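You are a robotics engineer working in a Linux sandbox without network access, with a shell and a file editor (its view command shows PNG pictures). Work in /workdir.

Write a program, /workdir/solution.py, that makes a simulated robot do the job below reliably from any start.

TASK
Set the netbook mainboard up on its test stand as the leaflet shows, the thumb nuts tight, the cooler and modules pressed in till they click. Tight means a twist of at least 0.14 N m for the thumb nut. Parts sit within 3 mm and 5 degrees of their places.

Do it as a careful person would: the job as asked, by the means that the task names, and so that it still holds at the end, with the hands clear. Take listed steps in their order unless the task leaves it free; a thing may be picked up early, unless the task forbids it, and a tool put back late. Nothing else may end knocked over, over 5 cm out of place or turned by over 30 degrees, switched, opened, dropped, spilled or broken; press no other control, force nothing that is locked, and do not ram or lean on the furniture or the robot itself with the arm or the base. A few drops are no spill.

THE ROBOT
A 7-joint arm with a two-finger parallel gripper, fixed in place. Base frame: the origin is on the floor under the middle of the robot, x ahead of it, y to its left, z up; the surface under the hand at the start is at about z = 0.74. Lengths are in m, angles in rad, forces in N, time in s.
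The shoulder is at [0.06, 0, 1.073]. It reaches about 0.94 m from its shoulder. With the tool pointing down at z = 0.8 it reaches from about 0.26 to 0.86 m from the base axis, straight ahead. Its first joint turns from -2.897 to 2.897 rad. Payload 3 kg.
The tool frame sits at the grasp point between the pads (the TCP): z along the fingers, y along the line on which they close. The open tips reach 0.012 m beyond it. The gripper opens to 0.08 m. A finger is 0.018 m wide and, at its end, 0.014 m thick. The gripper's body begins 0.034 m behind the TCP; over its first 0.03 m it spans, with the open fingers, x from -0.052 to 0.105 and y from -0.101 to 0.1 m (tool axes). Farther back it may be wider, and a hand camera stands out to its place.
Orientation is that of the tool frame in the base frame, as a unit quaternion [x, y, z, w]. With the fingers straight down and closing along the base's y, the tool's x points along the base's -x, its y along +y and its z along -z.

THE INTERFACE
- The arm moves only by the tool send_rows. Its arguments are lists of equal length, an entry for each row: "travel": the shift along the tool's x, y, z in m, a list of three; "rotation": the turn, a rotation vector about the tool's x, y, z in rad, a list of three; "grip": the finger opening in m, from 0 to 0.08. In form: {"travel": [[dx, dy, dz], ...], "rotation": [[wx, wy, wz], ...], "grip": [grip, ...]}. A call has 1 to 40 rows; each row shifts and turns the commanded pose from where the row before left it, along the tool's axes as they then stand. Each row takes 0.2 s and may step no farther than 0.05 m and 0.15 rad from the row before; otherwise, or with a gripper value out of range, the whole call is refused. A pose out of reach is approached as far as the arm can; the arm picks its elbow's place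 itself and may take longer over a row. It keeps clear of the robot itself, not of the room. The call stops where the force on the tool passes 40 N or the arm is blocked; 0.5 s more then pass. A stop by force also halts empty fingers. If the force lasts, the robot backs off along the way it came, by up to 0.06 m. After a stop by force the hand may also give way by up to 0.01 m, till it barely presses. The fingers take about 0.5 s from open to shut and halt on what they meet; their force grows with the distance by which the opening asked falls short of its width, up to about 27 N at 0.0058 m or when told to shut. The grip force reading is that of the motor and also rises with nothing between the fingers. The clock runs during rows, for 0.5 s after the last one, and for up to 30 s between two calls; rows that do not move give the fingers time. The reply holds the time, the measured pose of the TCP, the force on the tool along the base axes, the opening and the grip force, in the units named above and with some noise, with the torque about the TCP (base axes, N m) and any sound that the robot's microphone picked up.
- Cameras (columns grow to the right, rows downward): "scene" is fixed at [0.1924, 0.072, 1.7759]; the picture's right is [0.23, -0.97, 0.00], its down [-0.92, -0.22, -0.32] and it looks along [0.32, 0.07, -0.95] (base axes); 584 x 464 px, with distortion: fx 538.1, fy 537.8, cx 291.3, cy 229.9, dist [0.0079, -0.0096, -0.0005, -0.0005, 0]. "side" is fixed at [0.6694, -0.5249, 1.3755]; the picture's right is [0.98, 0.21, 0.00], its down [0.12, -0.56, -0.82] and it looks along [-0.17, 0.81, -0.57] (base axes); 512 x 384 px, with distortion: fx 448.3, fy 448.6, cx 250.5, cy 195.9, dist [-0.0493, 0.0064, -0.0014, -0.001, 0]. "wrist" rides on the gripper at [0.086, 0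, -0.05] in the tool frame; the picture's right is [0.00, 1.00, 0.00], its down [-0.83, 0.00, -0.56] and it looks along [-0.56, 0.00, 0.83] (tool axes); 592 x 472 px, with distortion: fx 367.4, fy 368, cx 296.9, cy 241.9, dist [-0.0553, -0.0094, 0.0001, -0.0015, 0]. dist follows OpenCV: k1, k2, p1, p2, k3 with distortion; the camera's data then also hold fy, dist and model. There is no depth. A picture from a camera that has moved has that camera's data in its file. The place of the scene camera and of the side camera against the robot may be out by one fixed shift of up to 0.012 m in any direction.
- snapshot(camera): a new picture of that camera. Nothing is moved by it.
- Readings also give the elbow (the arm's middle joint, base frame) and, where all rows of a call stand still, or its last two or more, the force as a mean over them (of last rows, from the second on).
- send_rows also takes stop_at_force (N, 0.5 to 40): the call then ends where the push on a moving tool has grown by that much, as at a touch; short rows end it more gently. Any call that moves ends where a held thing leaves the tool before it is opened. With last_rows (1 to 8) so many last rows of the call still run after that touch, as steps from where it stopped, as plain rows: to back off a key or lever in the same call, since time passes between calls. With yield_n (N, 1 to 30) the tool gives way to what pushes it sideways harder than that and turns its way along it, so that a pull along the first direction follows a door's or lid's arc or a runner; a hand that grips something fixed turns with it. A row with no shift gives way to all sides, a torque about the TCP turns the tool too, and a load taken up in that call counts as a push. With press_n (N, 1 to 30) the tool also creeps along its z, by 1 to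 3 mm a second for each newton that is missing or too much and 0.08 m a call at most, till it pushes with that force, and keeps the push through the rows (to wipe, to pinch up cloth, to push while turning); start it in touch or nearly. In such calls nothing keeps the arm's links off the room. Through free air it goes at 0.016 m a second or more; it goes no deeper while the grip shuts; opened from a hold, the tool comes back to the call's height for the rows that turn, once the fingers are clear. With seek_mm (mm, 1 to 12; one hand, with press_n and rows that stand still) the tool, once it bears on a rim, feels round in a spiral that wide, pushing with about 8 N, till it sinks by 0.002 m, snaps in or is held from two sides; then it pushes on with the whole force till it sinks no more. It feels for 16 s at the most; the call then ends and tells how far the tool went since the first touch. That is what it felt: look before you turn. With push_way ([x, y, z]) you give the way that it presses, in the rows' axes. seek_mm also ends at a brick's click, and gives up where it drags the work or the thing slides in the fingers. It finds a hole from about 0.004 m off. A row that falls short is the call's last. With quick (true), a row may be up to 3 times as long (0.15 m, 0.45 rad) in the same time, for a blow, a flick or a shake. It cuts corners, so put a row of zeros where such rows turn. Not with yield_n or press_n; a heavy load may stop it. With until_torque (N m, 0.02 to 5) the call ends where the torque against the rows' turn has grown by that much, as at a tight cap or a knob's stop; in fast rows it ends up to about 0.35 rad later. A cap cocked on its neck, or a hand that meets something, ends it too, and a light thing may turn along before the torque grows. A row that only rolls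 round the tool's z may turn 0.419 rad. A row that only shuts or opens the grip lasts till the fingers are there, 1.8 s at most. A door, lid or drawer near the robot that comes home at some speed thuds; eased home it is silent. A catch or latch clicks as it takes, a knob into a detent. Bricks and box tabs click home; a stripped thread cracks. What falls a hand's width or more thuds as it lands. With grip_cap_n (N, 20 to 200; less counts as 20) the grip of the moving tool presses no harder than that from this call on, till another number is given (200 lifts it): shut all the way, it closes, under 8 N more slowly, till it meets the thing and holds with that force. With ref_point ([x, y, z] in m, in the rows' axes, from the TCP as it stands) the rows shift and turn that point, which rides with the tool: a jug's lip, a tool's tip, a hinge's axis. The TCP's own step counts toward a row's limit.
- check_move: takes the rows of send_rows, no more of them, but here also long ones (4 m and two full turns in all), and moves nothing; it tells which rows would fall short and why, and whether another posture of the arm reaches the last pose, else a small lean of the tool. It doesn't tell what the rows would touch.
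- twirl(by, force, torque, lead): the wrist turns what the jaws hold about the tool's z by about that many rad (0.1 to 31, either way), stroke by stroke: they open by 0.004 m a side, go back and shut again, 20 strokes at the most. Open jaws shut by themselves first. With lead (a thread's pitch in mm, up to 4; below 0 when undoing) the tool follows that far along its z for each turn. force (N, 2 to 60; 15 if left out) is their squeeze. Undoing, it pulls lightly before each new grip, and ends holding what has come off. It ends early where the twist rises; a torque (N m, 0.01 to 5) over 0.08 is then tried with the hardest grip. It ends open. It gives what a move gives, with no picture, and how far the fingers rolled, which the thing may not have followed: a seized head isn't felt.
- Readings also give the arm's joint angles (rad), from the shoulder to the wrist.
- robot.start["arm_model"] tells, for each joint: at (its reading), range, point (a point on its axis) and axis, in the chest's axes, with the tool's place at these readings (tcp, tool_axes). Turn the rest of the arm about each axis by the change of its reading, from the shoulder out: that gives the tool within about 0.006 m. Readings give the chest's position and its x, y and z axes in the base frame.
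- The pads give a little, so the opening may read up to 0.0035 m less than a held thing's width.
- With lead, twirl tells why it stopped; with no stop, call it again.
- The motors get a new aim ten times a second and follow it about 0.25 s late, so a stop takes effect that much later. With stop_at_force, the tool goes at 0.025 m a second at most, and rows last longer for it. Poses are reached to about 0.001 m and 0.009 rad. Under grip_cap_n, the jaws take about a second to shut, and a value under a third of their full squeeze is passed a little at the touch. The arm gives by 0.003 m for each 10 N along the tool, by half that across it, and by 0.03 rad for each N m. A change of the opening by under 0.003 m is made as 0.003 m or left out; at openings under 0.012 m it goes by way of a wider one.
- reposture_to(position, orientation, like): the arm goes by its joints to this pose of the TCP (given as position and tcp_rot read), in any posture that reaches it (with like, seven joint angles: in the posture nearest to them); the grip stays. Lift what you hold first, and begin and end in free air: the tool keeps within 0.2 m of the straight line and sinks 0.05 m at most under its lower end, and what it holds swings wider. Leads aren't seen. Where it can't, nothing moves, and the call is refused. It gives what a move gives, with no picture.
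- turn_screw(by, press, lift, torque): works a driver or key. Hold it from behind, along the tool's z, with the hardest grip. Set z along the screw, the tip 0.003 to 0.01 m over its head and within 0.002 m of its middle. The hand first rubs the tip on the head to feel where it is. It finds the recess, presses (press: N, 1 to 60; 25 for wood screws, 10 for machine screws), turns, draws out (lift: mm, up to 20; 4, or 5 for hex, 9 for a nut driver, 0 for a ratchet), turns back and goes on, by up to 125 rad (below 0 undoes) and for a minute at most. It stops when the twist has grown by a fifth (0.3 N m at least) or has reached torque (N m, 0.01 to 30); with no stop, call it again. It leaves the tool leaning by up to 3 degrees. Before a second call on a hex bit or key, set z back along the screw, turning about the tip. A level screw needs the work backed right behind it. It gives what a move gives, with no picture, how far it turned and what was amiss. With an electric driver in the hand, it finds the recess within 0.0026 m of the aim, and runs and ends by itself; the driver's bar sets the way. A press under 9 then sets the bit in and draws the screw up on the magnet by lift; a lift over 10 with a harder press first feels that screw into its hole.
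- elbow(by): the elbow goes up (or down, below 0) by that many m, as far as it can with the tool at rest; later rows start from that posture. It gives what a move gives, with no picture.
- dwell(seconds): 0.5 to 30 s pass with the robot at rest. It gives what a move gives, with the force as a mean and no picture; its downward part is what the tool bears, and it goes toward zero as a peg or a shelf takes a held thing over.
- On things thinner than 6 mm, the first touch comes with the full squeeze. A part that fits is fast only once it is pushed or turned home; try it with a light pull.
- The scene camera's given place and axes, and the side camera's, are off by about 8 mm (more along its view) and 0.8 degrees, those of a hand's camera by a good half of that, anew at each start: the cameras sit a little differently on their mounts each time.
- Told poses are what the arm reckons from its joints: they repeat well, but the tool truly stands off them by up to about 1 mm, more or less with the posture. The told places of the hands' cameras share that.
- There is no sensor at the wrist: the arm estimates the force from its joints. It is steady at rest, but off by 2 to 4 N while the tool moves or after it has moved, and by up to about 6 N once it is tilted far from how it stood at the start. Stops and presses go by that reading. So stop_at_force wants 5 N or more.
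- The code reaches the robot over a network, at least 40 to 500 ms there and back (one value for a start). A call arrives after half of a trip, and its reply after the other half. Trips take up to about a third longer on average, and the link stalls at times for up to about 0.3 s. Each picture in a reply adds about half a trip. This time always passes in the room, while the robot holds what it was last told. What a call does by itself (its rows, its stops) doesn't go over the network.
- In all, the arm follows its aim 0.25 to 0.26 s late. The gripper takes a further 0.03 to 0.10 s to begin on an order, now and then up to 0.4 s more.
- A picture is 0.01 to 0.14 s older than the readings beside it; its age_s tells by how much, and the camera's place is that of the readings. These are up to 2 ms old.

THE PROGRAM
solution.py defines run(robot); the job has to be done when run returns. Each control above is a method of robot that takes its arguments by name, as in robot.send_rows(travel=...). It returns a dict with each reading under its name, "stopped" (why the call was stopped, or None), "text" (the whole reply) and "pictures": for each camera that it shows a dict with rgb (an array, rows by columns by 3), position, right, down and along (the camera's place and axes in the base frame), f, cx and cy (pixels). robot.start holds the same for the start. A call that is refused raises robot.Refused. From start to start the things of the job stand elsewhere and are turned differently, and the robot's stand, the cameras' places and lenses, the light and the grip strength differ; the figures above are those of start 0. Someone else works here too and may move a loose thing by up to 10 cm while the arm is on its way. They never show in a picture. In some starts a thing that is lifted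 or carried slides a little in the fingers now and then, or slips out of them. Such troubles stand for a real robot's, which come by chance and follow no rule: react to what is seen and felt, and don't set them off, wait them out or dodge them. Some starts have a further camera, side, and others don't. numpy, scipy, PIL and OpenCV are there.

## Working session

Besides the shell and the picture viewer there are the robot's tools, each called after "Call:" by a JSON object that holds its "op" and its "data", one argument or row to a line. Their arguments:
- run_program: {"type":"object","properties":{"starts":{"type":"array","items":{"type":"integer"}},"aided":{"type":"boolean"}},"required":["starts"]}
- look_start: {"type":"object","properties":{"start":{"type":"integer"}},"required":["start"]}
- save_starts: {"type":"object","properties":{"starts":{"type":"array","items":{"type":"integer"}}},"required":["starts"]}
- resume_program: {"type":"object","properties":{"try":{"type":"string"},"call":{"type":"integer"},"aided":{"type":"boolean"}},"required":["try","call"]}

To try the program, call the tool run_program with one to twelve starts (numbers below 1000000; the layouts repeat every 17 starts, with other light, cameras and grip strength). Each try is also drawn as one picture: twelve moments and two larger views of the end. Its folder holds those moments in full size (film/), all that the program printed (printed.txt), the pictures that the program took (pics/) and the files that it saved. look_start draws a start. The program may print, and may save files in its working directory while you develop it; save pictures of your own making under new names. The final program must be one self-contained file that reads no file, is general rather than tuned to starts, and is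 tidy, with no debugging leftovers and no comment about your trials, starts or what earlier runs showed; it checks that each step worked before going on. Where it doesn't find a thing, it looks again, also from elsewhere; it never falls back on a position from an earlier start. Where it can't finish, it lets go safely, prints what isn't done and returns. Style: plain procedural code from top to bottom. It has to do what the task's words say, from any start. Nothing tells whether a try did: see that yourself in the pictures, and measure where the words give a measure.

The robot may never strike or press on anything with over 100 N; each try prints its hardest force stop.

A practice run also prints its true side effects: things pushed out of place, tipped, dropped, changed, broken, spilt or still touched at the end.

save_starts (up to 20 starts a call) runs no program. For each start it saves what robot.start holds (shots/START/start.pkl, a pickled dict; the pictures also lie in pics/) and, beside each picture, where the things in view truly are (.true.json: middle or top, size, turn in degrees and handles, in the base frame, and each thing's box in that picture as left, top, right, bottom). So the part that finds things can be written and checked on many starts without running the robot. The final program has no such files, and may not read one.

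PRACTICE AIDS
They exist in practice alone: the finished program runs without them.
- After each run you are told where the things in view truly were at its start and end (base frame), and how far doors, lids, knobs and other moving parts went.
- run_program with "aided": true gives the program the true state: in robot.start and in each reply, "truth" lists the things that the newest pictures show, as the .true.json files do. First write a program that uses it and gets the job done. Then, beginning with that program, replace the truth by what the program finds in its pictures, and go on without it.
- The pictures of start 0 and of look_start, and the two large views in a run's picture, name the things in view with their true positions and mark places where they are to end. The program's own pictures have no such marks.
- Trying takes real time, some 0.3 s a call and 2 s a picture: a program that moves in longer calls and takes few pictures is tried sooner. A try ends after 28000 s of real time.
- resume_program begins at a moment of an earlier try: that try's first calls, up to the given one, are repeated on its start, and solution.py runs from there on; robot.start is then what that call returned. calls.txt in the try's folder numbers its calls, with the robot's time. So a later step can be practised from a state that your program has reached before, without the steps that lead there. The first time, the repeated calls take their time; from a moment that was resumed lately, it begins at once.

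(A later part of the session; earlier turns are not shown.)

```bash
cd /workdir && cat src/c_see.py src/d_stand.py src/e_survey.py
```

```text
# ---------------------------------------------------------------- pictures

COLOUR_BINS = (90, 90, 14)


def make_view(picture):
    axes = np.c_[picture["right"], picture["down"], picture["along"]]
    told = offset(np.r_[1000 * np.array(picture["position"]), Rotation.from_matrix(axes).as_rotvec()])
    image = picture["rgb"].astype(np.float32)
    return SimpleNamespace(image=image, told=told, pose=told, dist=picture.get("dist", np.zeros(5)),
                           focal=np.array([picture["f"], picture.get("fy", picture["f"])]),
                           centre=np.array([picture["cx"], picture["cy"]]),
                           free=np.ones(image.shape[:2], np.float32), edges=edge_map(image))


def edge_map(image):
    """Sharp edges of any contrast as unit vectors at twice their angle, so that their sign drops out."""
    smooth = cv2.GaussianBlur(np.sqrt(image + 4), (0, 0), 0.7)
    slope = cv2.Scharr(smooth, -1, 1, 0) + 1j * cv2.Scharr(smooth, -1, 0, 1)
    detail = smooth - cv2.GaussianBlur(smooth, (0, 0), 2.5)
    edges = 1.5 * (slope * (cv2.Scharr(detail, -1, 1, 0) + 1j * cv2.Scharr(detail, -1, 0, 1))).sum(2)
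    energy = (abs(slope) ** 2).sum(2)
    edges /= cv2.blur(cv2.dilate(energy, np.ones((5, 5))), (3, 3)) + 8 * np.median(energy) + 5
    return np.dstack([edges.real, edges.imag]).astype(np.float32)


def project(view, points):
    local = apply(inv(view.pose), points)
    depth = np.maximum(local[..., 2], 1.0)
    x, y = local[..., 0] / depth, local[..., 1] / depth
    k1, k2, p1, p2, _ = view.dist
    r = np.minimum(x * x + y * y, 2.0)
    gain = 1 + r * (k1 + r * k2)
    return np.stack([x * gain + 2 * p1 * x * y + p2 * (r + 2 * x * x),
                     y * gain + 2 * p2 * x * y + p1 * (r + 2 * y * y)], -1) * view.focal + view.centre


def sample(image, pixels):
    return cv2.remap(image, pixels.astype(np.float32), None, cv2.INTER_LINEAR)


def look():
    """A picture of the hand's camera, with the fingers masked out."""
    view = make_view(job.robot.snapshot(camera="wrist")["pictures"]["wrist"])
    view.pose = view.told @ job.eye
    for side in (-1, 1):
        finger = [[x, side * (job.gap / 2 + y), z] for x in (-11 if job.held is None else 5, 11)
                  for y, z in ((0, 13.5), (16, 13.5), (29, -20), (29, -40), (0, -40))]
        pixels = project(view, apply(job.tool, finger)).astype(np.int32)
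        cv2.fillConvexPoly(view.free, cv2.convexHull(pixels), 0)
    view.free = cv2.erode(view.free, np.ones((3, 3)), borderValue=0)
    return view


def cover(view, pieces, margin):
    """The pixels that some solids and faces cover, widened or narrowed by a margin."""
    mask = np.zeros_like(view.free)
    for piece in pieces:
        points = piece[apply(inv(view.pose), piece)[..., 2] > 20]
        if len(points):
            cv2.fillConvexPoly(mask, cv2.convexHull(project(view, points).astype(np.int32)), 1)
    return (cv2.dilate if margin > 0 else cv2.erode)(mask, np.ones((2 * abs(margin) + 1,) * 2))


def colour_counts(view, mask):
    """Each pixel's bin by hue and lightness, and how often each bin occurs under the mask."""
    red, green, blue = np.moveaxis(np.log(cv2.blur(view.image, (3, 3)) + 12), -1, 0)
    bins = [25 * (red - green) + 45, 25 * (blue - green) + 45, 4 * green - 9]
    bins = np.ravel_multi_index([values.astype(int) for values in bins], COLOUR_BINS, mode="clip")
    counts = np.bincount(bins.ravel(), (mask * view.free).ravel(), np.prod(COLOUR_BINS))
    return bins, gaussian_filter(counts.reshape(COLOUR_BINS), (0.8, 0.8, 1.2)).ravel()


def learn_colours(thing, views):
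    for view in views:
        mask = cover(view, [apply(thing.pose, piece) for piece in SHAPES[thing.name]], -1)
        job.colours[thing.name] = job.colours.get(thing.name, 0) + colour_counts(view, mask)[1].astype(np.float32)


def colour_share(view, name):
    """How much the colour of each pixel speaks for a part."""
    bins, scene = colour_counts(view, 1)
    part = job.colours[name] / job.colours[name].sum()
    return (part / (part + 3 * scene / scene.sum() + 1e-5))[bins]


def grid(pose, width, depth, step):
    """Points on the xy plane of a pose; rows run along its y."""
    x, y = np.meshgrid(np.arange(-width / 2, width / 2 + step / 2, step),
                       np.arange(-depth / 2, depth / 2 + step / 2, step))
    return apply(pose, np.dstack([x, y, 0 * x]))


def best_rectangle(feature, step, width, depth):
    """Where a map is high within a rectangle and low around it: score, row and column, turn."""
    reach = int((np.hypot(width, depth) / 2 + 16) / step)
    y, x = np.mgrid[-reach:reach + 1, -reach:reach + 1] * step
    found = []
    for turn in np.radians(np.arange(0, 180, 3)):
        outside = np.maximum(abs(x * np.cos(turn) + y * np.sin(turn)) - width / 2,
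                             abs(y * np.cos(turn) - x * np.sin(turn)) - depth / 2)
        inner, rim = outside < 0, (outside > 0) & (outside < 16)
        scores = cv2.filter2D(feature, -1, (inner / inner.sum() - rim / rim.sum()).astype(np.float32))
        found.append((scores.max(), np.unravel_index(scores.argmax(), scores.shape), turn))
    return max(found)


def outline(view, shape, pose, spacing):
    """Visible points on the outlines of a shape's pieces, with their normals in the picture."""
    points, normals = [np.zeros((1, 3))], [np.zeros((1, 2))]
    for piece in shape:
        corners = piece.reshape(-1, 3)
        pixels = project(view, apply(pose, corners)).astype(np.float32)
        if piece.ndim == 2 and cv2.contourArea(pixels, oriented=True) > 0:
            continue
        hull = np.arange(len(piece)) if piece.ndim == 2 else cv2.convexHull(pixels, returnPoints=False).ravel()
        hull = np.r_[hull, hull[0]]
        sides = np.diff(pixels[hull], axis=0)
        way = np.r_[0, np.cumsum(norm(sides, axis=1) + 1e-6)]
        count = int(np.clip(way[-1] / spacing, 6, 600))
        stops = (np.arange(count) + 0.5) * way[-1] / count
        points.append(np.stack([np.interp(stops, way, corners[hull, k]) for k in range(3)], -1))
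        normals.append(unit(sides[np.searchsorted(way, stops) - 1]) @ [[0, 1], [-1, 0]])
    points, normals = np.vstack(points), np.vstack(normals)
    seen = sample(view.free, project(view, apply(pose, points))[None])[0] > 0.99
    return points[seen], normals[seen]


def edge_strength(edges, pixels, normals):
    values = sample(edges, pixels)
    return values[..., 0] * (normals[..., 0] ** 2 - normals[..., 1] ** 2) + values[..., 1] * 2 * normals.prod(-1)


def search(views, shape, pose, reach, pivot=None):
    """Tries a grid of poses; reach holds the largest shifts and turns along the pivot's axes."""
    pivot = pose if pivot is None else pivot
    density = max(view.focal[0] / norm(view.pose[:3, 3] - pose[:3, 3]) for view in views)
    step = max(1.5 / density, max(reach[:3]) / 12)
    size = norm(apply(inv(pivot) @ pose, corners_of(shape)), axis=1).max()
    counts = np.ceil(np.array(reach) / step * [1, 1, 1, size, size, size]).astype(int)
    spans = [np.linspace(-r, r, 2 * n + 1) for r, n in zip(reach, counts)]
    shifts = np.stack(np.meshgrid(*spans[:3]), -1).reshape(-1, 3) @ pivot[:3, :3].T
    maps = [cv2.GaussianBlur(view.edges * view.free[..., None], (0, 0), 0.5 * step * density) for view in views]
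    best = -np.inf, pose
    for turn in np.stack(np.meshgrid(*spans[3:]), -1).reshape(-1, 3):
        turned = pivot @ offset(np.r_[0, 0, 0, turn]) @ inv(pivot) @ pose
        scores, count = np.zeros(len(shifts)), 1
        for view, edges in zip(views, maps):
            points, normals = outline(view, shape, turned, max(3, size * density / 12))
            if len(points):
                scores += edge_strength(edges, project(view, apply(turned, points) + shifts[:, None]), normals).sum(1)
                count += len(points)
        if scores.max() / count > best[0]:
            best = scores.max() / count, shifted(turned, shifts[scores.argmax()])
    return best[1]


def nearest_edges(view, shape, pose, window):
    """For the points of an outline: the nearest edge across it, and how clear that edge is."""
    points, normals = outline(view, shape, pose, 3)
    if not len(points):
        return points, normals, normals, np.zeros(0)
    pixels = project(view, apply(pose, points))
    steps = np.arange(-4, 4.1, 0.25)[:, None]
    strength = np.maximum(edge_strength(view.edges, pixels + steps[..., None] * normals, normals), 0)
    likely = strength * np.exp(-0.5 * (steps / window) ** 2)
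    peak = strength * (abs(steps - steps[likely.argmax(0), 0]) < 1.3) + 1e-9
    return points, normals, pixels + ((peak * steps).sum(0) / peak.sum(0))[:, None] * normals, likely.max(0)


def refine(views, shape, pose, slack, pivot=None):
    """Draws a pose onto the edges; slack tells how far it may be off. Gives it with the share that fits."""
    pivot = pose if pivot is None else pivot
    slack, values = np.array(slack, float), np.zeros(6)

    def posed(trial):
        return pivot @ offset(trial * slack) @ inv(pivot) @ pose

    def errors(trial):
        now = posed(trial)
        return np.concatenate([((project(view, apply(now, points)) - pixels) * normals).sum(1) * clear
                               for view, points, normals, pixels, clear in pairs] + [0.1 * trial] * 30)

    for window in (2.5, 1.5, 1.5):
        pairs = [(view, *nearest_edges(view, shape, posed(values), window)) for view in views]
        values = least_squares(errors, values, loss="soft_l1", f_scale=0.3, xtol=1e-4, ftol=1e-4).x
    clear = np.concatenate([nearest_edges(view, shape, posed(values), 1.0)[3] for view in views])
    return posed(values), clear.sum() / (len(clear) + 8)


def evidence(views, shape, pose):
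    """How much of an outline lies on edges, less what finds none. Lines that coincide count once."""
    total = 0
    for view in views:
        _, _, pixels, clear = nearest_edges(view, shape, pose, 1.0)
        total += (clear[np.unique(np.round(pixels / 2.5), axis=0, return_index=True)[1]] - 0.1).sum()
    return total


def locate(views, shape, pose, reach, turn):
    """The pose of a thing that stands near a guess, and how well it fits."""
    views = [view for view in views if len(outline(view, shape, pose, 6)[0]) > 3]
    if not views:
        return pose, 0.0
    pose = search(views, shape, pose, (reach, reach, 0, 0, 0, turn))
    return refine(views, shape, pose, (3, 3, 0, 0, 0, min(turn, 0.1)))


# ---------------------------------------------------------------- the stand and the camera's mount

SCREWS = np.array([[x, y, 0.0] for x in (-86, 86) for y in (-66, 66)])


def guess_stand(view, around):
    """The dark, colourless patch of a picture that is most like the stand's plate."""
    points = grid(frame(around[0], around[1], TABLE_HEIGHT + 5), 1000, 1000, 4)
    pixels = project(view, points)
    seen = sample(view.free, pixels) > 0.99
    colour = np.log(sample(cv2.blur(view.image, (3, 3)), pixels) + 8)
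    green = colour @ [-0.5, 1, -0.5]
    colour -= np.median(colour[seen & (green >= np.percentile(green[seen], 75))], axis=0)
    plate = np.clip(-4 * colour.mean(2), 0, 1) * np.clip(colour @ [7, -14, 7], 0, 1)
    _, cell, turn = best_rectangle(np.where(seen, plate, 0.4).astype(np.float32), 4, 189, 149)
    return frame(*points[cell][:2], TABLE_HEIGHT + PLATE_HEIGHT, turn)


def find_screws(view, stand, reach):
    """Pairs of a screw of the stand and its pixel."""
    y, x = np.mgrid[-28:29, -28:29] * 0.2
    ring = cv2.GaussianBlur(((np.hypot(x, y) < 4.1) & (np.hypot(x, y) > 1.3)).astype(np.float32), (0, 0), 2.5)
    found = []
    for screw in SCREWS:
        points = grid(stand @ frame(*screw), 2 * reach + 12, 2 * reach + 12, 0.2)
        pixels = project(view, points)
        scores = cv2.matchTemplate(sample(view.image.mean(2), pixels), ring, cv2.TM_CCOEFF_NORMED)
        scores *= cv2.erode(sample(view.free, pixels), np.ones((45, 45)))[28:-28, 28:-28]
        if scores.max() > 0.75:
            found.append((screw, pixels[28:-28, 28:-28][np.unravel_index(scores.argmax(), scores.shape)]))
    return found


def adjust(views, reach):
    """Fits the stand's pose and the camera's seat on its mount to the screws; gives their errors in pixels."""
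    seen = [(view, screw, pixel) for view in views for screw, pixel in find_screws(view, job.stand, reach)]
    level = TABLE_HEIGHT + PLATE_HEIGHT

    def errors(values):
        job.eye, job.stand = offset(values[:6]), frame(*values[6:])
        for view in views:
            view.pose = view.told @ job.eye
        misses = [project(view, apply(job.stand, screw)) - pixel for view, screw, pixel in seen]
        return np.concatenate(misses + [values[:6] / [20, 20, 20, 0.04, 0.04, 0.04], [(values[8] - level) / 2]])

    start = np.r_[difference(np.eye(4), job.eye), job.stand[:3, 3], heading(job.stand)]
    scale = [1, 1, 1, 0.005, 0.005, 0.005, 1, 1, 1, 0.005]
    for spread in (3.0, 0.4):
        start = least_squares(errors, start, x_scale=scale, loss="cauchy", f_scale=spread).x
    return norm(errors(start)[:2 * len(seen)].reshape(-1, 2), axis=1)


def find_stand():
    scene = make_view(job.robot.start["pictures"]["scene"])
    vantages = [guess_stand(scene, (550, 150))[:3, 3]]
    vantages += [SHOULDER + [520 * np.cos(a), 520 * np.sin(a), 0] for a in (0.6, 0.0, 1.2, -0.6, -1.2)]
    for point in vantages:
        for _ in range(2):
            radius = np.clip(norm((point - SHOULDER)[:2]) - 100, 360, 700)
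            yaw = bearing(point)
            travel(hand_pose(SHOULDER + [radius * np.cos(yaw), radius * np.sin(yaw), -20], yaw))
            view = look()
            job.stand, job.eye = guess_stand(view, point), np.eye(4)
            point = job.stand[:3, 3]
            if (adjust([view], 12) < 1.5).sum() >= 3:
                lettering = [sample(view.image, project(view, grid(job.stand @ frame(y=y), 100, 8, 1))).mean()
                             for y in (-64, 64)]
                job.stand = job.stand @ frame(yaw=pi * (lettering[1] > lettering[0]))
                return view
    raise Trouble("the test stand was not found")


def calibrate(first_view):
    """Looks at the stand's screws from all round and at several heights and leans."""
    views = [first_view]
    middle = job.stand[:3, 3]
    spins = [wrap(heading(job.stand) + k * pi / 2 - bearing(middle), 0.785) for k in range(4)]
    for yaw in np.clip(sorted(spins), -1.75, 3.3) + bearing(middle):
        ahead = np.array([np.cos(yaw), np.sin(yaw), 0])
        sideways = abs(np.cos(yaw - heading(job.stand))) > 0.7
        for height, back, tilt in ((165, 25, 0.0), (115, 15, 0.0), (130, 50, 0.3), (110, 15, -0.4)):
            pose = hand_pose(middle + height * UP - back * ahead, yaw, tilt)
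            if comfort(pose) > 0.05 and not (tilt and sideways):
                travel(pose)
                views.append(look())
        adjust(views, 14)
    misses = adjust(views, 3)
    if (misses < 1.0).sum() < 16:
        raise Trouble("the hand's camera could not be calibrated on the stand")
    job.table = job.stand[2, 3] - PLATE_HEIGHT
    job.things = [new_thing("stand", job.stand, fixed=True)]
    job.board = job.stand @ frame(0, 5, 14)
    log('stand', job.stand[:3, 3], np.degrees(heading(job.stand)).round(2), (difference(np.eye(4), job.eye) * [1, 1, 1, 1e3, 1e3, 1e3]).round(1), len(views), len(misses), np.median(misses).round(2), misses.max().round(1))  # dbg


# ---------------------------------------------------------------- finding the loose things

SURVEY_STEP = 2.0
# For each thing: the colour that marks it, the size of that patch, its level, the turns to try, and how many there are.
LOOSE = {
    "leaflet": ("paper", 420, 80, 0, (0, pi), 1),
    "board": ("blue", 156, 108, 24, (0, pi), 1),
    "rack": ("dark", 92, 170, 0, (0, pi), 1),
    "heat sink": ("warm", 42, 42, 0, SQUARE[:2], 1),
    "fan": ("dark", 42, 42, 0, (0, pi / 8, pi / 4, -pi / 8), 1),
    "nut": ("warm", 19, 19, 0, (0,), 4),
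    "spacer": ("white", 12, 12, 0, (0,), 4),
}


def survey_views(turn):
    views = []
    for x, y in ((0, 110), (-260, 110), (-260, -130), (0, -130), (260, -130), (260, 110)):
        target = apply(job.stand, (x, y, 0))
        yaws = heading(job.stand) + pi / 2 + turn + np.array([0, 0.5, -0.5, 1, -1, 1.5, -1.5, 2, -2, 3])
        poses = [hand_pose(target + [-85 * np.cos(yaw), -85 * np.sin(yaw), 285 if turn else 262], yaw) for yaw in yaws]
        pose = max(poses, key=lambda pose: min(comfort(pose), 0.15))
        if comfort(pose) > 0:
            travel(pose)
            views.append(look())
    return views


def colour_maps(views, points):
    """A plan of the table from above, split into the colours of the things. Also gives the table's extent."""
    total, weights = 0, 1e-9
    for view in views:
        pixels = project(view, points)
        weight = (sample(view.free, pixels) * unit(view.pose[:3, 3] - points)[..., 2] ** 10)[..., None]
        total, weights = total + weight * sample(cv2.blur(view.image, (2, 2)), pixels), weights + weight
    colour = np.log(total / weights + 6)
    green = np.minimum(colour[..., 1] - colour[..., 0], colour[..., 1] - colour[..., 2])
    colour -= np.median(colour[green > np.percentile(green, 70)], axis=0)
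    red, blue, light = colour[..., 0] - colour[..., 1], colour[..., 2] - colour[..., 1], colour.mean(2)

    bare = cv2.erode((cv2.blur(np.hypot(red, blue), (3, 3)) < 0.08).astype(np.uint8), np.ones((7, 7)))
    labels = cv2.connectedComponents(bare)[1]
    large = np.flatnonzero(np.bincount(labels.ravel())[1:] > 1500) + 1
    table = np.zeros_like(bare)
    cv2.fillConvexPoly(table, cv2.convexHull(cv2.findNonZero(np.isin(labels, large).astype(np.uint8))), 1)

    def above(values, low, span):
        return np.clip((values - low) / span, 0, 1)

    warm, cold = above(red - blue, 0.2, 0.25), above(blue - red, 0.25, 0.25)
    grey = above(red + blue, 0.05, 0.12) * (1 - warm)
    maps = {"warm": warm, "blue": cold, "dark": above(-light, 0.35, 0.3) * (1 - cold) * (1 - warm),
            "white": grey * above(light, -0.1, 0.3), "paper": np.maximum(grey, cold)}
    return {name: (values * cv2.dilate(table, np.ones((13, 13)))).astype(np.float32)
            for name, values in maps.items()}, table


def racked_shape(name):
    return [np.maximum(piece, [-99, -99, 6]) for piece in SHAPES[name]]


def slot_pose(rack, x, y):
    return rack @ frame(x, y + 0.5, 4, roll=0.05)


def full_shape(name):
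    """The rack is told from its reverse by what still stands in it."""
    if name != "rack":
        return SHAPES[name]
    return SHAPES[name] + [apply(slot_pose(np.eye(4), x, y), piece) for item, x, y in job.racked
                           for piece in racked_shape(item)]


def survey(views):
    """Finds everything that is not yet fitted."""
    points = grid(job.stand @ frame(0, 10, -2), 840, 600, SURVEY_STEP)
    maps, table = colour_maps(views, points)
    job.bare = points[cv2.erode(table, np.ones((31, 31)), borderValue=0) > 0]
    job.things = [thing for thing in job.things if thing.fixed or thing.strayed]

    def strike_out(pose, width, depth):
        x, y, _ = np.moveaxis(apply(inv(pose), points), -1, 0)
        for values in maps.values():
            values[(abs(x) < width / 2) & (abs(y) < depth / 2)] = 0

    strike_out(job.stand, 197, 157)
    for thing in job.things:
        if thing.name == "rest":
            strike_out(thing.pose, 126, 76)
        if thing.strayed:
            strike_out(thing.pose, *bounds(thing.name)[1][:2] + 16)
    for name, (colour, width, depth, level, turns, count) in LOOSE.items():
        wanted = count - sum(thing.name == name for thing in job.things)
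        for _ in range(wanted + 2):
            if wanted == 0:
                break
            match, cell, turn = best_rectangle(maps[colour], SURVEY_STEP, width, depth)
            if match < 0.2:
                break
            guesses = [frame(*points[cell][:2], job.table + level, heading(job.stand) + turn + extra) for extra in turns]
            pose, fit = max((locate(views, full_shape(name), guess, 14, 0 if len(turns) == 1 else 0.2 if width < 50 else 0.06)
                             for guess in guesses), key=lambda result: result[1])
            log(' ', name, apply(inv(job.stand), pose[:3, 3]).round(0), np.degrees(wrap(heading(pose) - heading(job.stand))).round(), 'match %.2f fit %.2f' % (match, fit))  # dbg
            if fit < 0.2:
                maps[colour][max(cell[0] - 8, 0):cell[0] + 8, max(cell[1] - 8, 0):cell[1] + 8] = 0
                continue
            wanted -= 1
            job.things.append(new_thing(name, pose))
            learn_colours(job.things[-1], views if name in GRIPS else [])
            if name == "leaflet":
                strike_out(pose @ frame(y=150), 450, 390)
            else:
                strike_out(pose, width + 16, depth + 16)
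            if name == "rack":
                job.things += [new_thing(slot[0], slot_pose(pose, *slot[1:]), slot=slot) for slot in job.racked]
```

```bash
cd /workdir && cat src/f_handle.py
```

```text
# ---------------------------------------------------------------- picking up and setting down

def merit(pose, openings, points):
    """How well the hand fits at a pose and on the way down to it (below 0: hardly), and the best of the openings."""
    ease = min(comfort(pose), comfort(shifted(pose, 60 * UP)))
    if ease < 0:
        return ease - 1, openings[0]
    points = points[norm(points - pose[:3, 3], axis=1) < 330]
    room, opening = max((min(clearance(pose, opening, points), 6 + opening - min(openings)), opening)
                        for opening in openings)
    return min(ease / 0.12, room / 5, 1) * (1 + 0.005 * min(room, 12) + 0.1 * min(ease, 0.4)), opening


def best_seat(thing, hold, seats):
    """Of the seats that look alike, the one where the hand fits best."""
    points = obstacles(without=thing)
    rated = [(merit(seat @ inv(hold), [GRIPS[thing.name][0] + play(thing)], points)[0]
              - 0.03 * abs(stance(seat @ inv(hold))[6] - stance(thing.pose @ inv(hold))[6]), seat) for seat in seats]
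    return max(rated, key=lambda pair: pair[0])


def possible_grasps(thing):
    """Grasps of an upright thing, each with its worth, its opening and whether it is a plain one. Where room is short,
    the hand may stand aside or askew with its fingers wide: shutting them draws the part in."""
    width, centre, yaws = GRIPS[thing.name]
    points = obstacles(without=thing)
    asides = (0,) if yaws is EDGEWISE else (0, -8, 8, -16, 16, -24, 24)
    skews = (0, -0.25, 0.25, -0.5, 0.5, pi / 4) if yaws is SQUARE else (0, -0.09, 0.09) if yaws is ROUND else (0,)
    ways = sorted((abs(tilt) + abs(aside) / 25 + 2 * abs(skew), tilt, aside, skew)
                  for tilt in np.r_[-0.87, np.arange(-8, 6) / 10] for aside in asides for skew in skews)
    grasps = []
    for cost, tilt, aside, skew in ways:
        span = width * (np.cos(skew) + abs(np.sin(skew))) + 2 * abs(aside)
        openings = [span + play(thing)] + [min(span + 12, 80)] * (thing.name != "board")
        depth = 7 * (abs(tilt) > 0.45)
        height = centre[2] - 12.2 + (12.2 - depth) * np.cos(tilt) + 9 * abs(np.sin(tilt))
        plain = not aside and not skew and abs(tilt) <= (0 if thing.name == "nut" else 0.4)
        for yaw in yaws if openings[0] <= 80 else ():
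            grasp = hand_pose((centre[0], centre[1], height), yaw + skew, tilt) @ frame(0, aside, -depth)
            value, opening = merit(thing.pose @ grasp, openings, points)
            if value > -0.9:
                value -= 2 * (value < 0) + cost + 0.01 * abs(stance(thing.pose @ grasp)[6])
                grasps.append((value, grasp, opening, plain))
        if sum(entry[0] > 1 - cost for entry in grasps) > 3:
            break
    return sorted(grasps, key=lambda entry: -entry[0])


def plan_grasp(thing, seats):
    """The grasp, relative to the thing, its opening, and whether it serves to seat the thing without a regrasp."""
    plans = []
    for value, grasp, opening, plain in possible_grasps(thing)[:10]:
        fits = plain * max(0, best_seat(thing, inv(grasp), seats)[0])
        if fits or not is_card(thing):
            plans.append((value + 0.3 * fits, grasp, opening, fits > 0))
    if not plans:
        raise Trouble(f"there is no room to grasp the {thing.name}")
    return max(plans, key=lambda plan: plan[0])[1:]


def sight(thing, view):
    """Finds the thing, or the rack that it stands in, in a close picture; tells whether it is there."""
    target = thing if thing.slot is None else next(other for other in job.things if other.name == "rack")
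    pose, reach, turn = target.pose, 8, 0.06
    if target.name not in ("board", "rack"):
        shifts = grid(np.eye(4), 30, 30, 1).reshape(-1, 1, 3)
        scores = silhouette_scores([view], [likeness(view, thing)], apply(pose, hull_corners(thing.name)) + shifts, 1.2)
        pose, reach, turn = shifted(pose, shifts[scores.argmax(), 0]), 1.5, 0 if GRIPS[thing.name][2] is ROUND else 0.15
        log('  colour', shifts[scores.argmax(), 0], '%.2f' % scores.max())  # dbg
        if scores.max() < 0.3:
            return False
    pose, fit = locate([view], full_shape(target.name), pose, reach, turn)
    log('  sight', thing.name, difference(target.pose, pose) * [1, 1, 1, 57, 57, 57], 'fit %.2f' % fit)  # dbg
    if fit < 0.22:
        return False
    target.pose = pose
    for other in job.things:
        if other.slot is not None and target.name == "rack":
            other.pose = slot_pose(pose, *other.slot[1:])
    return True


def descend(goal, step=4.0, force=8):
    """Goes to a pose below, stopping at a touch; tells whether it got there."""
    return move(goal, step, stop_at_force=force)


def reach_for(thing, goal):
    move(goal @ frame(z=-45), 10)
    if not descend(goal) and norm(difference(goal, job.tool)[:3]) > 3.5:
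        raise Trouble(f"the hand was blocked on its way to the {thing.name}")


def take_hold(thing, point, axis, width):
    """Shuts the fingers on a thing and lifts it clear. They centre its point and line its axis up with theirs."""
    set_fingers(width - (3.5 if is_card(thing) and thing.strayed else 2))
    if not is_holding() or job.gap > width * (1.42 if GRIPS[thing.name][2] is SQUARE else 1) + 3:
        raise Trouble(f"the fingers missed the {thing.name}")
    hold = inv(job.tool) @ thing.pose
    held_at = apply(hold, point) * [1, 0, 1]
    hold = offset(np.r_[0, 0, 0, np.cross(hold[:3, :3] @ axis, [0, 1, 0])]) @ hold
    job.held, job.hold = thing, shifted(hold, held_at - apply(hold, point))
    log('  gap %.1f' % job.gap, job.reading['finger_force'], held_at)  # dbg
    forget(thing)
    if thing.slot is not None:
        job.racked.remove(thing.slot)
    if thing.name == "board" and not thing.strayed:
        job.things.append(new_thing("rest", thing.pose, fixed=True))
    thing.slot, thing.strayed = None, True
    move(shifted(job.aim, 10 * UP), 2)


def pick_up(thing, seats):
    """Grasps and lifts a thing that stands the right way up. Tells whether the grasp serves to seat it."""
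    for _ in range(3):
        grasp, job.opening, direct = plan_grasp(thing, seats)
        expected = thing.pose
        travel(thing.pose @ grasp @ frame(z=-55))
        views = [look()]
        if not sight(thing, views[0]):
            raise Trouble(f"the {thing.name} is not where it was")
        if norm(difference(expected, thing.pose) * [1, 1, 1, 40, 40, 40]) < 4:
            break
    log('  grasp tilt %.1f spin %.2f open %.0f direct %s' % (np.arcsin(norm(grasp[:2, 2])), stance(thing.pose @ grasp)[6], job.opening, direct), 'q', job.reading["joint angles"])  # dbg
    reach_for(thing, thing.pose @ grasp)
    views.append(look())
    shape = SHAPES[thing.name] if thing.slot is None else racked_shape(thing.name)
    pose, fit = refine(views, shape, thing.pose, (1.5, 1.5, 0.3, 0.05 * is_card(thing), 0, 0.03))
    log('  close', difference(thing.pose, pose) * [1, 1, 1, 57, 57, 57], 'fit %.2f' % fit, '%.2f' % refine(views[1:], shape, pose, np.zeros(6))[1])  # dbg
    if thing.slot is None and refine(views[1:], shape, pose, np.zeros(6))[1] < 0.15:
        raise Trouble(f"the {thing.name} is not between the fingers")
    thing.pose = pose
    learn_colours(thing, views)
    take_hold(thing, GRIPS[thing.name][1], grasp[:3, 1], GRIPS[thing.name][0])
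    return direct and (is_card(thing) or job.gap < GRIPS[thing.name][0] + 3)


def measure_hold():
    """Sees how the held part sits in the fingers now: about as it was taken, or slid."""
    view, name, tool = look(), job.held.name, job.tool
    shape, expected = SHAPES[name][:1 if name == "heat sink" else None], tool @ job.hold
    colours = (colour_share(view, name) - 0.25) * view.free

    def coloured(pose):
        return 0.05 * (colours * cover(view, [apply(pose, piece) for piece in shape], 0)).sum()

    def score(pose):
        return evidence([view], shape, pose) + coloured(pose)

    # The battery is a disc, which can roll between the pads.
    rolls = (0, -0.1, 0.1, -0.2, 0.2) if name == "clock battery" else (0,)
    guesses = [tool @ frame(x, 0, 4, roll=roll) @ frame(z=-4) @ job.hold for x in (0, -1.2, 1.2, -2.4, 2.4) for roll in rolls]
    slack = (0.7, 0.4, 0.4, 0.005 + max(rolls) / 5, 0.02, 0.01)
    near = max((refine([view], shape, guess, slack, tool)[0] for guess in guesses),
               key=lambda pose: score(pose) - norm((pose - expected)[:3, 3]))
    guesses = [search([view], shape, shifted(expected, 5 * tool[:3, 2]), (6, 0, 10, 0, 0.3, 0), tool),
               max((shifted(expected, z * tool[:3, 2]) for z in range(-3, 15)), key=coloured)]
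    far = max((refine([view], shape, guess, (1, 0.4, 2, 0.005, 0.05, 0.01), tool)[0] for guess in guesses), key=score)
    has_slid = score(far) > score(near) + 0.1 * abs(evidence([view], shape, near)) + 4
    log('  hold near', difference(tool, near @ inv(job.hold)) * [1, 1, 1, 57, 57, 57], '%.0f' % score(near), 'far', difference(tool, far @ inv(job.hold))[::2] * [1, 1, 57], '%.0f' % score(far), 'SLID' * bool(has_slid), 'call', len(job.robot.log) - 1)  # dbg
    job.hold = inv(tool) @ (far if has_slid else near)


def pitch_in_hand():
    """How far the held part's top leans towards the camera while the hand is upright."""
    return np.arctan2(job.hold[0, 2], -job.hold[2, 2])


def height_over(seat):
    return (job.tool @ job.hold)[2, 3] - seat[2, 3]


def bring_over(seats):
    """Carries the held part to above its seat; gives the seat chosen."""
    seat = best_seat(job.held, job.hold, seats)[1]
    travel(seat @ inv(job.hold))
    measure_hold()
    return seat


def lower(seat, rim):
    """Lowers the held part past the rim of its seat, till it touches; gives the height left."""
    target, bias = seat @ inv(job.hold), np.zeros(3)
    descend(shifted(target, UP * (rim + 7)), 3)
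    for height in rim + np.array([5, 3.5, 2, 0.5]):
        bias = np.clip(bias + 0.5 * (target - job.tool)[:3, 3] * [1, 1, 0], -1, 1)
        if not descend(shifted(target, bias + UP * height), 2, 7) or height_over(seat) > height + 2:
            return height_over(seat)
    error = (job.tool - target)[:2, 3]  # dbg
    descend(shifted(target, bias - 1.5 * UP), 1.2, 7)
    log('  lower err', error, 'end', (job.tool - target)[:3, 3], 'F', job.reading["ft_force"], bool(job.reading["stopped"]))  # dbg
    return height_over(seat)


def feel_in(seat):
    """Rubs the held part round on the rim that it bears on, till it sinks in. Tells whether it did so at the seat."""
    send([job.aim] * 2, loaded=True, press_n=8, seek_mm=5, push_way=(-job.tool[2, :3]).tolist())
    job.aim = job.tool
    off = (job.tool @ job.hold - seat)[:3, 3]
    log('  seek', off, job.reading["stopped"], job.reading["ft_force"])  # dbg
    return "sank" in (job.reading["stopped"] or "") and norm(off[:2]) < 5.5


def hand_over():
    """The held thing is from now on taken to stand where it is."""
    thing, job.held = job.held, None
    thing.pose = job.tool @ job.hold
    job.things.append(thing)
    return thing


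def back_off():
    """Opens the fingers a little if they press on something, and rises clear of everything."""
    if job.reading["finger_force"] > 4:
        set_fingers(min(80, job.gap + 5))
    move(raised(job.aim, job.table + 80), 8)


def let_go():
    """Takes the load off, opens a little and rises."""
    move(job.tool, loaded=True)
    set_fingers(min(80, job.gap + 0.3 + play(hand_over())))
    move(shifted(job.aim, 55 * UP), 8)


def set_down(tilt):
    """Puts the held thing on a free spot of the table, with the hand at this tilt."""
    spots = job.bare[::23]
    spots = spots[abs(norm((spots - SHOULDER)[:, :2], axis=1) - 550) < 130]
    points = obstacles()
    room = np.array([norm((points[::3] - spot)[:, :2], axis=1).min() for spot in spots])
    costs = norm(spots - job.tool[:3, 3], axis=1) - 8 * np.minimum(room - bounds(job.held.name)[1].max() / 2, 60)
    choices = []
    for index in np.argsort(costs)[:160:4]:
        for spin in (0, pi / 2, -pi / 2, pi):
            pose = raised(hand_pose(spots[index] - 50 * UP, bearing(spots[index]) + spin, tilt), job.table)
            value = min(merit(pose, [job.gap + 12], points)[0], 1)
            choices.append((600 * value - costs[index] - 30 * abs(stance(pose)[6] - stance(job.tool)[6]), pose))
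    pose = max(choices, key=lambda choice: choice[0])[1]
    travel(pose)
    descend(shifted(pose, -1.5 * UP), 1.5, 6)
    log('  set down tilt %.2f' % tilt, job.tool[:3, 3], (job.tool - pose)[2, 3].round(1), job.reading["ft_force"])  # dbg
    let_go()
```

```bash
cd /workdir && cat src/f_lost.py
```

```text
# ---------------------------------------------------------------- finding a part that has slipped out

DIRECTIONS = np.array([[np.cos(a), np.sin(a)] for a in np.arange(20) * pi / 10])
CUBE_TURNS = Rotation.create_group("O").as_matrix()


def views_around(point, distance):
    """Pictures of a spot from as many sides as the arm allows."""
    leaflet, views = obstacles(["leaflet"]), []
    for spin in (-1.5, 0.0, 1.5, 3.0):
        poses = [hand_pose(point, bearing(point) + spin + extra, tilt)
                 @ frame(0.56 * distance - 86, 0, 50 - 0.83 * distance)
                 for tilt in (-0.15, 0.1, -0.4, 0.3) for extra in (0, -0.3, 0.3, -0.6, 0.6)]
        poses = [raised(pose, job.table + 80) for pose in poses]
        pose = next((pose for pose in poses if comfort(pose) > 0.05 and clearance(pose, 80, leaflet) > 20), None)
        if pose is not None:
            travel(pose)
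            views.append(look())
    return views


def likeness(view, thing):
    """How much each pixel speaks for the part. What else is known to stand about is left out."""
    known = [apply(other.pose, piece) for other in job.things if other is not thing and other.name != "rest"
             for piece in ([SKELETONS["leaflet"]] if other.name == "leaflet"
                           else SHAPES[other.name][other.name in ("stand", "board", "rack"):])]
    return (colour_share(view, thing.name) * view.free * (1 - cover(view, known, 1))).astype(np.float32)


def likely_places(thing, views, around, reach, count):
    """The points at which the pictures agree best on a patch of the part's colours."""
    size = np.sqrt(np.prod(np.sort(bounds(thing.name)[1])[1:]))
    points = grid(frame(*around), 2 * reach, 2 * reach, max(2, reach / 120))
    points[..., 2] = ground(points, 1)
    points = np.vstack([points + UP * height for height in (2, 7, 13, 22)])
    votes, counts = 0, 0
    for view in views:
        spread = 0.25 * size * view.focal[0] / norm(view.pose[:3, 3] - around)
        values = likeness(view, thing)
        blobs = cv2.GaussianBlur(values, (0, 0), spread) - cv2.GaussianBlur(values, (0, 0), 3 * spread)
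        pixels = project(view, points)
        votes, counts = votes + np.sqrt(np.maximum(sample(blobs, pixels), 0)), counts + sample(view.free, pixels)
    votes, places = votes / (counts + 0.5), []
    for _ in range(count):
        places.append(points[np.unravel_index(votes.argmax(), votes.shape)])
        log('    place', places[-1], votes.max().round(2))  # dbg
        votes[norm((points - places[-1])[..., :2], axis=2) < size + 5] = 0
    return places


def silhouette_scores(views, maps, points, width):
    """For many placings of a part's corners: how well their outlines part its colours from the rest."""
    scores = 0
    for view, values in zip(views, maps):
        step = width * view.focal[0] / norm(view.pose[:3, 3] - points[0, 0])
        pixels = project(view, points).astype(np.float32)
        rim = np.take_along_axis(pixels, (pixels @ DIRECTIONS.T).argmax(1)[..., None], 1)
        sides = np.repeat(np.roll(rim, -1, 1) - rim, 3, 1)
        stops = np.repeat(rim, 3, 1) + sides * np.tile([1 / 6, 1 / 2, 5 / 6], len(DIRECTIONS))[:, None]
        normals, lengths = unit(sides) @ [[0, -1], [1, 0]], norm(sides, axis=2)
        values, edges = (cv2.GaussianBlur(layer, (0, 0), 0.5 * step) for layer in (values, view.edges))
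        contrast = sample(values, stops - step * normals) - sample(values, stops + step * normals)
        scores = scores + ((contrast + 0.7 * edge_strength(edges, stops, normals)) * lengths).sum(1) / lengths.sum(1)
    return scores


def fit_freely(thing, views, place):
    """The pose of a part that lies near a place in any way, and how well it fits."""
    shape, (middle, size) = SHAPES[thing.name], bounds(thing.name)
    corners = hull_corners(thing.name) - middle
    maps = [likeness(view, thing) for view in views]
    chance, radius = np.random.default_rng(0), norm(size) / 2
    turns = Rotation.from_rotvec(chance.uniform(-pi, pi, (480, 1)) * UP).as_matrix() @ np.tile(CUBE_TURNS, (20, 1, 1))
    places = np.tile(place, (len(turns), 1))
    for spread in (0.25, 0.2, 0.15, 0.1, 0.07, 0.05, 0.03, 0.02):
        copies = 4800 // len(turns)
        turns = Rotation.from_rotvec(chance.normal(0, spread, (4800, 3))).as_matrix() @ np.tile(turns, (copies, 1, 1))
        places = np.tile(places, (copies, 1)) + chance.normal(0, 0.6 * spread * radius, (4800, 3))
        points = corners @ turns.transpose(0, 2, 1) + places[:, None]
        scores = silhouette_scores(views, maps, points, 0.6 + 0.5 * spread * radius)
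        best = np.argsort(-scores + np.maximum(job.table - 1 - points[..., 2].min(1), 0))[:120]
        turns, places = turns[best], places[best]
    found = []
    for turn in CUBE_TURNS[abs(abs(CUBE_TURNS) @ size - size).max(1) < 3]:
        pose = offset(np.r_[places[0], Rotation.from_matrix(turns[0] @ turn).as_rotvec()])
        if thing.name == "board" and pose[2, 2] < -0.5:
            continue
        pose = search(views, shape, pose @ frame(*-middle), (2, 2, 2, 0, 0, 0))
        for reach in (radius / 10, radius / 20):
            pose = search(views, shape, pose, (reach / 2, reach / 2, reach, 0, 0, 0)) if reach > 4 else pose
            pose, fit = refine(views, shape, pose, (2, 2, 2, 0.1, 0.1, 0.1), pose @ frame(*middle))
        found.append((evidence(views, shape, pose), pose, fit))
    _, pose, fit = max(found, key=lambda entry: entry[0])
    log('    fit', apply(pose, middle), 'lean %.0f fit %.2f sil %.2f' % (57.3 * lean_of(pose), fit, scores.max() / len(views)), sorted([(round(e), round(57.3 * lean_of(q))) for e, q, f in found])[::-1][:8])  # dbg
    return pose, fit


def find_again(thing, reach):
    """Looks for a part that may have fallen: first around its last place, then all over the table."""
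    forget(thing)
    back_off()
    set_fingers(80)
    middle, size = bounds(thing.name)
    spot = np.r_[apply(thing.pose, middle)[:2], job.table + 10]
    for around, reach in ((spot, reach), (spot, 220), (job.stand[:3, 3], 480)):
        distance = 150 + size.max() + reach * (reach > 40)
        views = survey_views(0.4) if reach > 400 else views_around(around, distance)
        for place in likely_places(thing, views, around, reach, 1 if reach <= 40 else 3):
            close = views if reach <= 40 else views_around(place, 150 + size.max())
            if len(close) < 2:
                continue
            pose, fit = fit_freely(thing, close, likely_places(thing, close, place, 16, 1)[0])
            apart = [norm(apply(other.pose, middle) - apply(pose, middle)) for other in job.things
                     if other.name == thing.name]
            if fit > 0.25 and min(apart, default=99) > 6:
                upside_down = thing.name == "spacer" and pose[2, 2] < 0
                thing.pose = pose @ frame(z=12, roll=pi) if upside_down else pose
                job.things.append(thing)
                return
    raise Lost(f"the {thing.name} could not be found again")


# ---------------------------------------------------------------- righting a part that has fallen over

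LEAST_TILT, MOST_TILT = -0.85, 0.55


def next_pitch(pitch):
    """The next rest on the way to upright for a part that lies at this pitch."""
    return 0.0 if abs(pitch) < 2.2 else np.sign(pitch) * pi / 2


def hinge_of(thing):
    """The point by which a fallen part is taken."""
    return np.array([0, 0, GRIPS[thing.name][1][2] - 4]) if is_card(thing) else bounds(thing.name)[0]


def deepest_grasp(centre, yaw, tilt, span):
    """The hand pose that has a point farthest within the pads while the tips stay off the ground, and that depth."""
    shifts = np.arange(-8, 9, 2)
    poses = [hand_pose(centre, yaw, tilt) @ frame(-x, 0, -3) for x in shifts]
    tips = np.array([apply(pose, finger_tips(span + 4)) for pose in poses])
    backs = np.maximum((ground(tips, 1) + 0.3 - tips[..., 2]).max(1) / np.cos(tilt), 0)
    depths = np.minimum(9 - abs(shifts), 9.2 - backs)
    best = np.argmax(np.minimum(depths, 4.5) - 0.01 * abs(shifts))
    return poses[best] @ frame(z=-backs[best]), depths[best]


def pick_up_fallen(thing):
    """Grasps a lying part, if possible with the hand tilted so that tilting back will raise it. Gives the tilt for that.
    Taken by its ends, a part cannot be raised, but it can be moved to where there is more room."""
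    width, _, yaws = GRIPS[thing.name]
    length = bounds(thing.name)[1][2]
    holds = [(frame(yaw=yaw)[:3, 1], width, hinge_of(thing)) for yaw in yaws]
    holds += [(end, length, bounds(thing.name)[0]) for end in (UP, -UP)]
    forget(thing)
    points, plans = obstacles(), []
    for axis, span, point in holds:
        across = thing.pose[:3, :3] @ axis
        yaw = np.arctan2(-across[0], across[1])
        top = thing.pose[:3, 2] @ frame(yaw=yaw)[:3, :3]
        pitch = np.arctan2(-top[0], top[2])
        for tilt in np.linspace(LEAST_TILT, MOST_TILT, 11) if abs(across[2]) < 0.5 else ():
            pose, depth = deepest_grasp(apply(thing.pose, point), yaw, tilt, span)
            wanted = tilt if axis[2] else next_pitch(pitch) - pitch + tilt
            if axis[2]:
                short = 2.5 + abs(tilt)
            elif is_card(thing):
                short = abs(pitch - tilt) / 2 if depth > 4 else 0.8 + 2 * abs(tilt)
            else:
                short = max(wanted - MOST_TILT, LEAST_TILT - wanted, 0)
            value, opening = merit(pose, [span + 5, span + 10], points)
            if value > -0.3 and depth > -1.5:
                value = min(value, 0.6) - 2 * (value < 0) + 0.1 * min(depth, 4) - short - abs(across[2]) - 0.05 * abs(tilt)
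                plans.append((value, pose @ frame(z=1.0 * (depth < 2.5)), opening, (point, axis, span), wanted))
    job.things.append(thing)
    if not plans:
        raise Trouble(f"there is no room to grasp the {thing.name}")
    _, pose, job.opening, grip, wanted = max(plans, key=lambda plan: plan[0])
    log('  rescue lean %.0f hand' % (57.3 * lean_of(thing.pose)), stance(pose)[3:], apply(inv(pose) @ thing.pose, grip[0]), grip[1], job.opening, 'value %.2f' % _, 'call', len(job.robot.log))  # dbg
    travel(pose @ frame(z=-45))
    reach_for(thing, pose)
    log('  down', job.tool[2, 3] - job.table, job.reading["ft_force"])  # dbg
    take_hold(thing, *grip)
    return np.clip(wanted, LEAST_TILT, MOST_TILT)


def take_deeper():
    """Lays a card that is held by the very tips on top of a thumb nut, and takes it again farther in."""
    thing, pitch, choices = job.held, pitch_in_hand(), []
    points = obstacles()
    for x, y in STUDS:
        for yaw in heading(job.board) + SQUARE:
            pose = hand_pose((0, 0, 0), yaw, np.sign(pitch) * pi / 2 - pitch)
            corners = apply(pose @ job.hold, corners_of(SHAPES[thing.name]))
            underside_middle = np.r_[apply(pose @ job.hold, bounds(thing.name)[0] + UP)[:2], corners[:, 2].min()]
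            pose = shifted(pose, apply(job.board, (x, y, 13)) - underside_middle)
            grasp = hand_pose(apply(pose @ job.hold, hinge_of(thing)) + 6 * UP, yaw)
            value = min(merit(grasp, [job.gap + play(thing)], points)[0], 0.8)
            choices.append((value - 0.05 * abs(stance(grasp)[6] - stance(job.tool)[6]), pose, grasp))
    _, pose, grasp = max(choices, key=lambda choice: choice[0])
    travel(pose)
    descend(shifted(pose, 0.3 * UP), 1.5, 6)
    log('  deeper %.2f' % _, (job.tool - pose)[:3, 3], job.reading["ft_force"], 'call', len(job.robot.log))  # dbg
    set_fingers(job.gap + play(hand_over()))
    descend(grasp, 2)
    take_hold(thing, hinge_of(thing), np.sign(job.hold[1, 0]) * np.array([1, 0, 0]), GRIPS[thing.name][0])


def swing_card():
    """Stands a card up between the fingers: its contacts go under the board's edge and the hand swings round that."""
    pitch, hinge = pitch_in_hand(), hinge_of(job.held)
    pivot, arm = apply(job.hold, hinge), hinge[2] - 5.5
    thickness = 0.6 if bounds(job.held.name)[1][1] < 4 else 2.3
    leans = np.linspace(abs(pitch), -0.07, 20)
    arc = [(-14, 0, -2.5, abs(pitch)), (0, 0, -2.5, abs(pitch))] + [(0, 0, 0, lean) for lean in leans]
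    edges = [frame(-78, 0, -2), frame(78, 0, -2, pi)]
    edges += [frame(x, -54 * side, -2, side * pi / 2) for x in (-24, 0, 24) for side in (1, -1)]
    points, choices = obstacles(), []
    for edge in edges:
        edge = job.board @ edge
        poses = [hand_pose(apply(edge @ frame(back, pitch=pi / 2 - lean), (-arm, 0, gap - thickness)),
                           heading(edge) + pi * (pitch < 0)) @ frame(*-pivot) for back, _, gap, lean in arc]
        value = min(merit(pose, [job.gap], points)[0] for pose in poses[::3])
        choices.append((min(value, 0.4) - 0.02 * abs(stance(poses[0])[6] - stance(job.tool)[6]), edge, poses))
    _, edge, poses = max(choices, key=lambda choice: choice[0])
    log('  swing %.2f' % _, apply(inv(job.board), edge[:3, 3]), pivot, '%.2f' % pitch, 'call', len(job.robot.log))  # dbg
    travel(poses[0])
    if descend(poses[0], 2) and descend(poses[1], 2):
        job.hold = frame(*pivot) @ frame(pitch=pitch) @ frame(*-pivot) @ job.hold
        send(poses[2:], loaded=True, stop_at_force=25)
        log('  swung', (job.tool - poses[-1])[:3, 3], job.reading["ft_force"], job.reading["stopped"])  # dbg
    move(shifted(job.aim, -12 * edge[:3, 0]), 3)


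def fetch(thing, seats):
    """Takes a part in a grasp that serves to seat it, setting it down and righting it as often as that needs."""
    for _ in range(6):
        if lean_of(thing.pose) < (0.4 if is_card(thing) or thing.name == "board" else 0.1):
            if pick_up(thing, seats):
                return
            set_down(-pitch_in_hand())
            continue
        tilt = pick_up_fallen(thing)
        if is_card(thing) and abs(job.hold[1, 0]) > 0.9:
            if apply(job.hold, hinge_of(thing))[2] > 9.5 and bounds(thing.name)[1][1] < 4:
                take_deeper()
            if abs(pitch_in_hand()) > 0.15:
                swing_card()
            return
        set_down(tilt)
        find_again(thing, 40)
    raise Trouble(f"the {thing.name} could not be righted")
```

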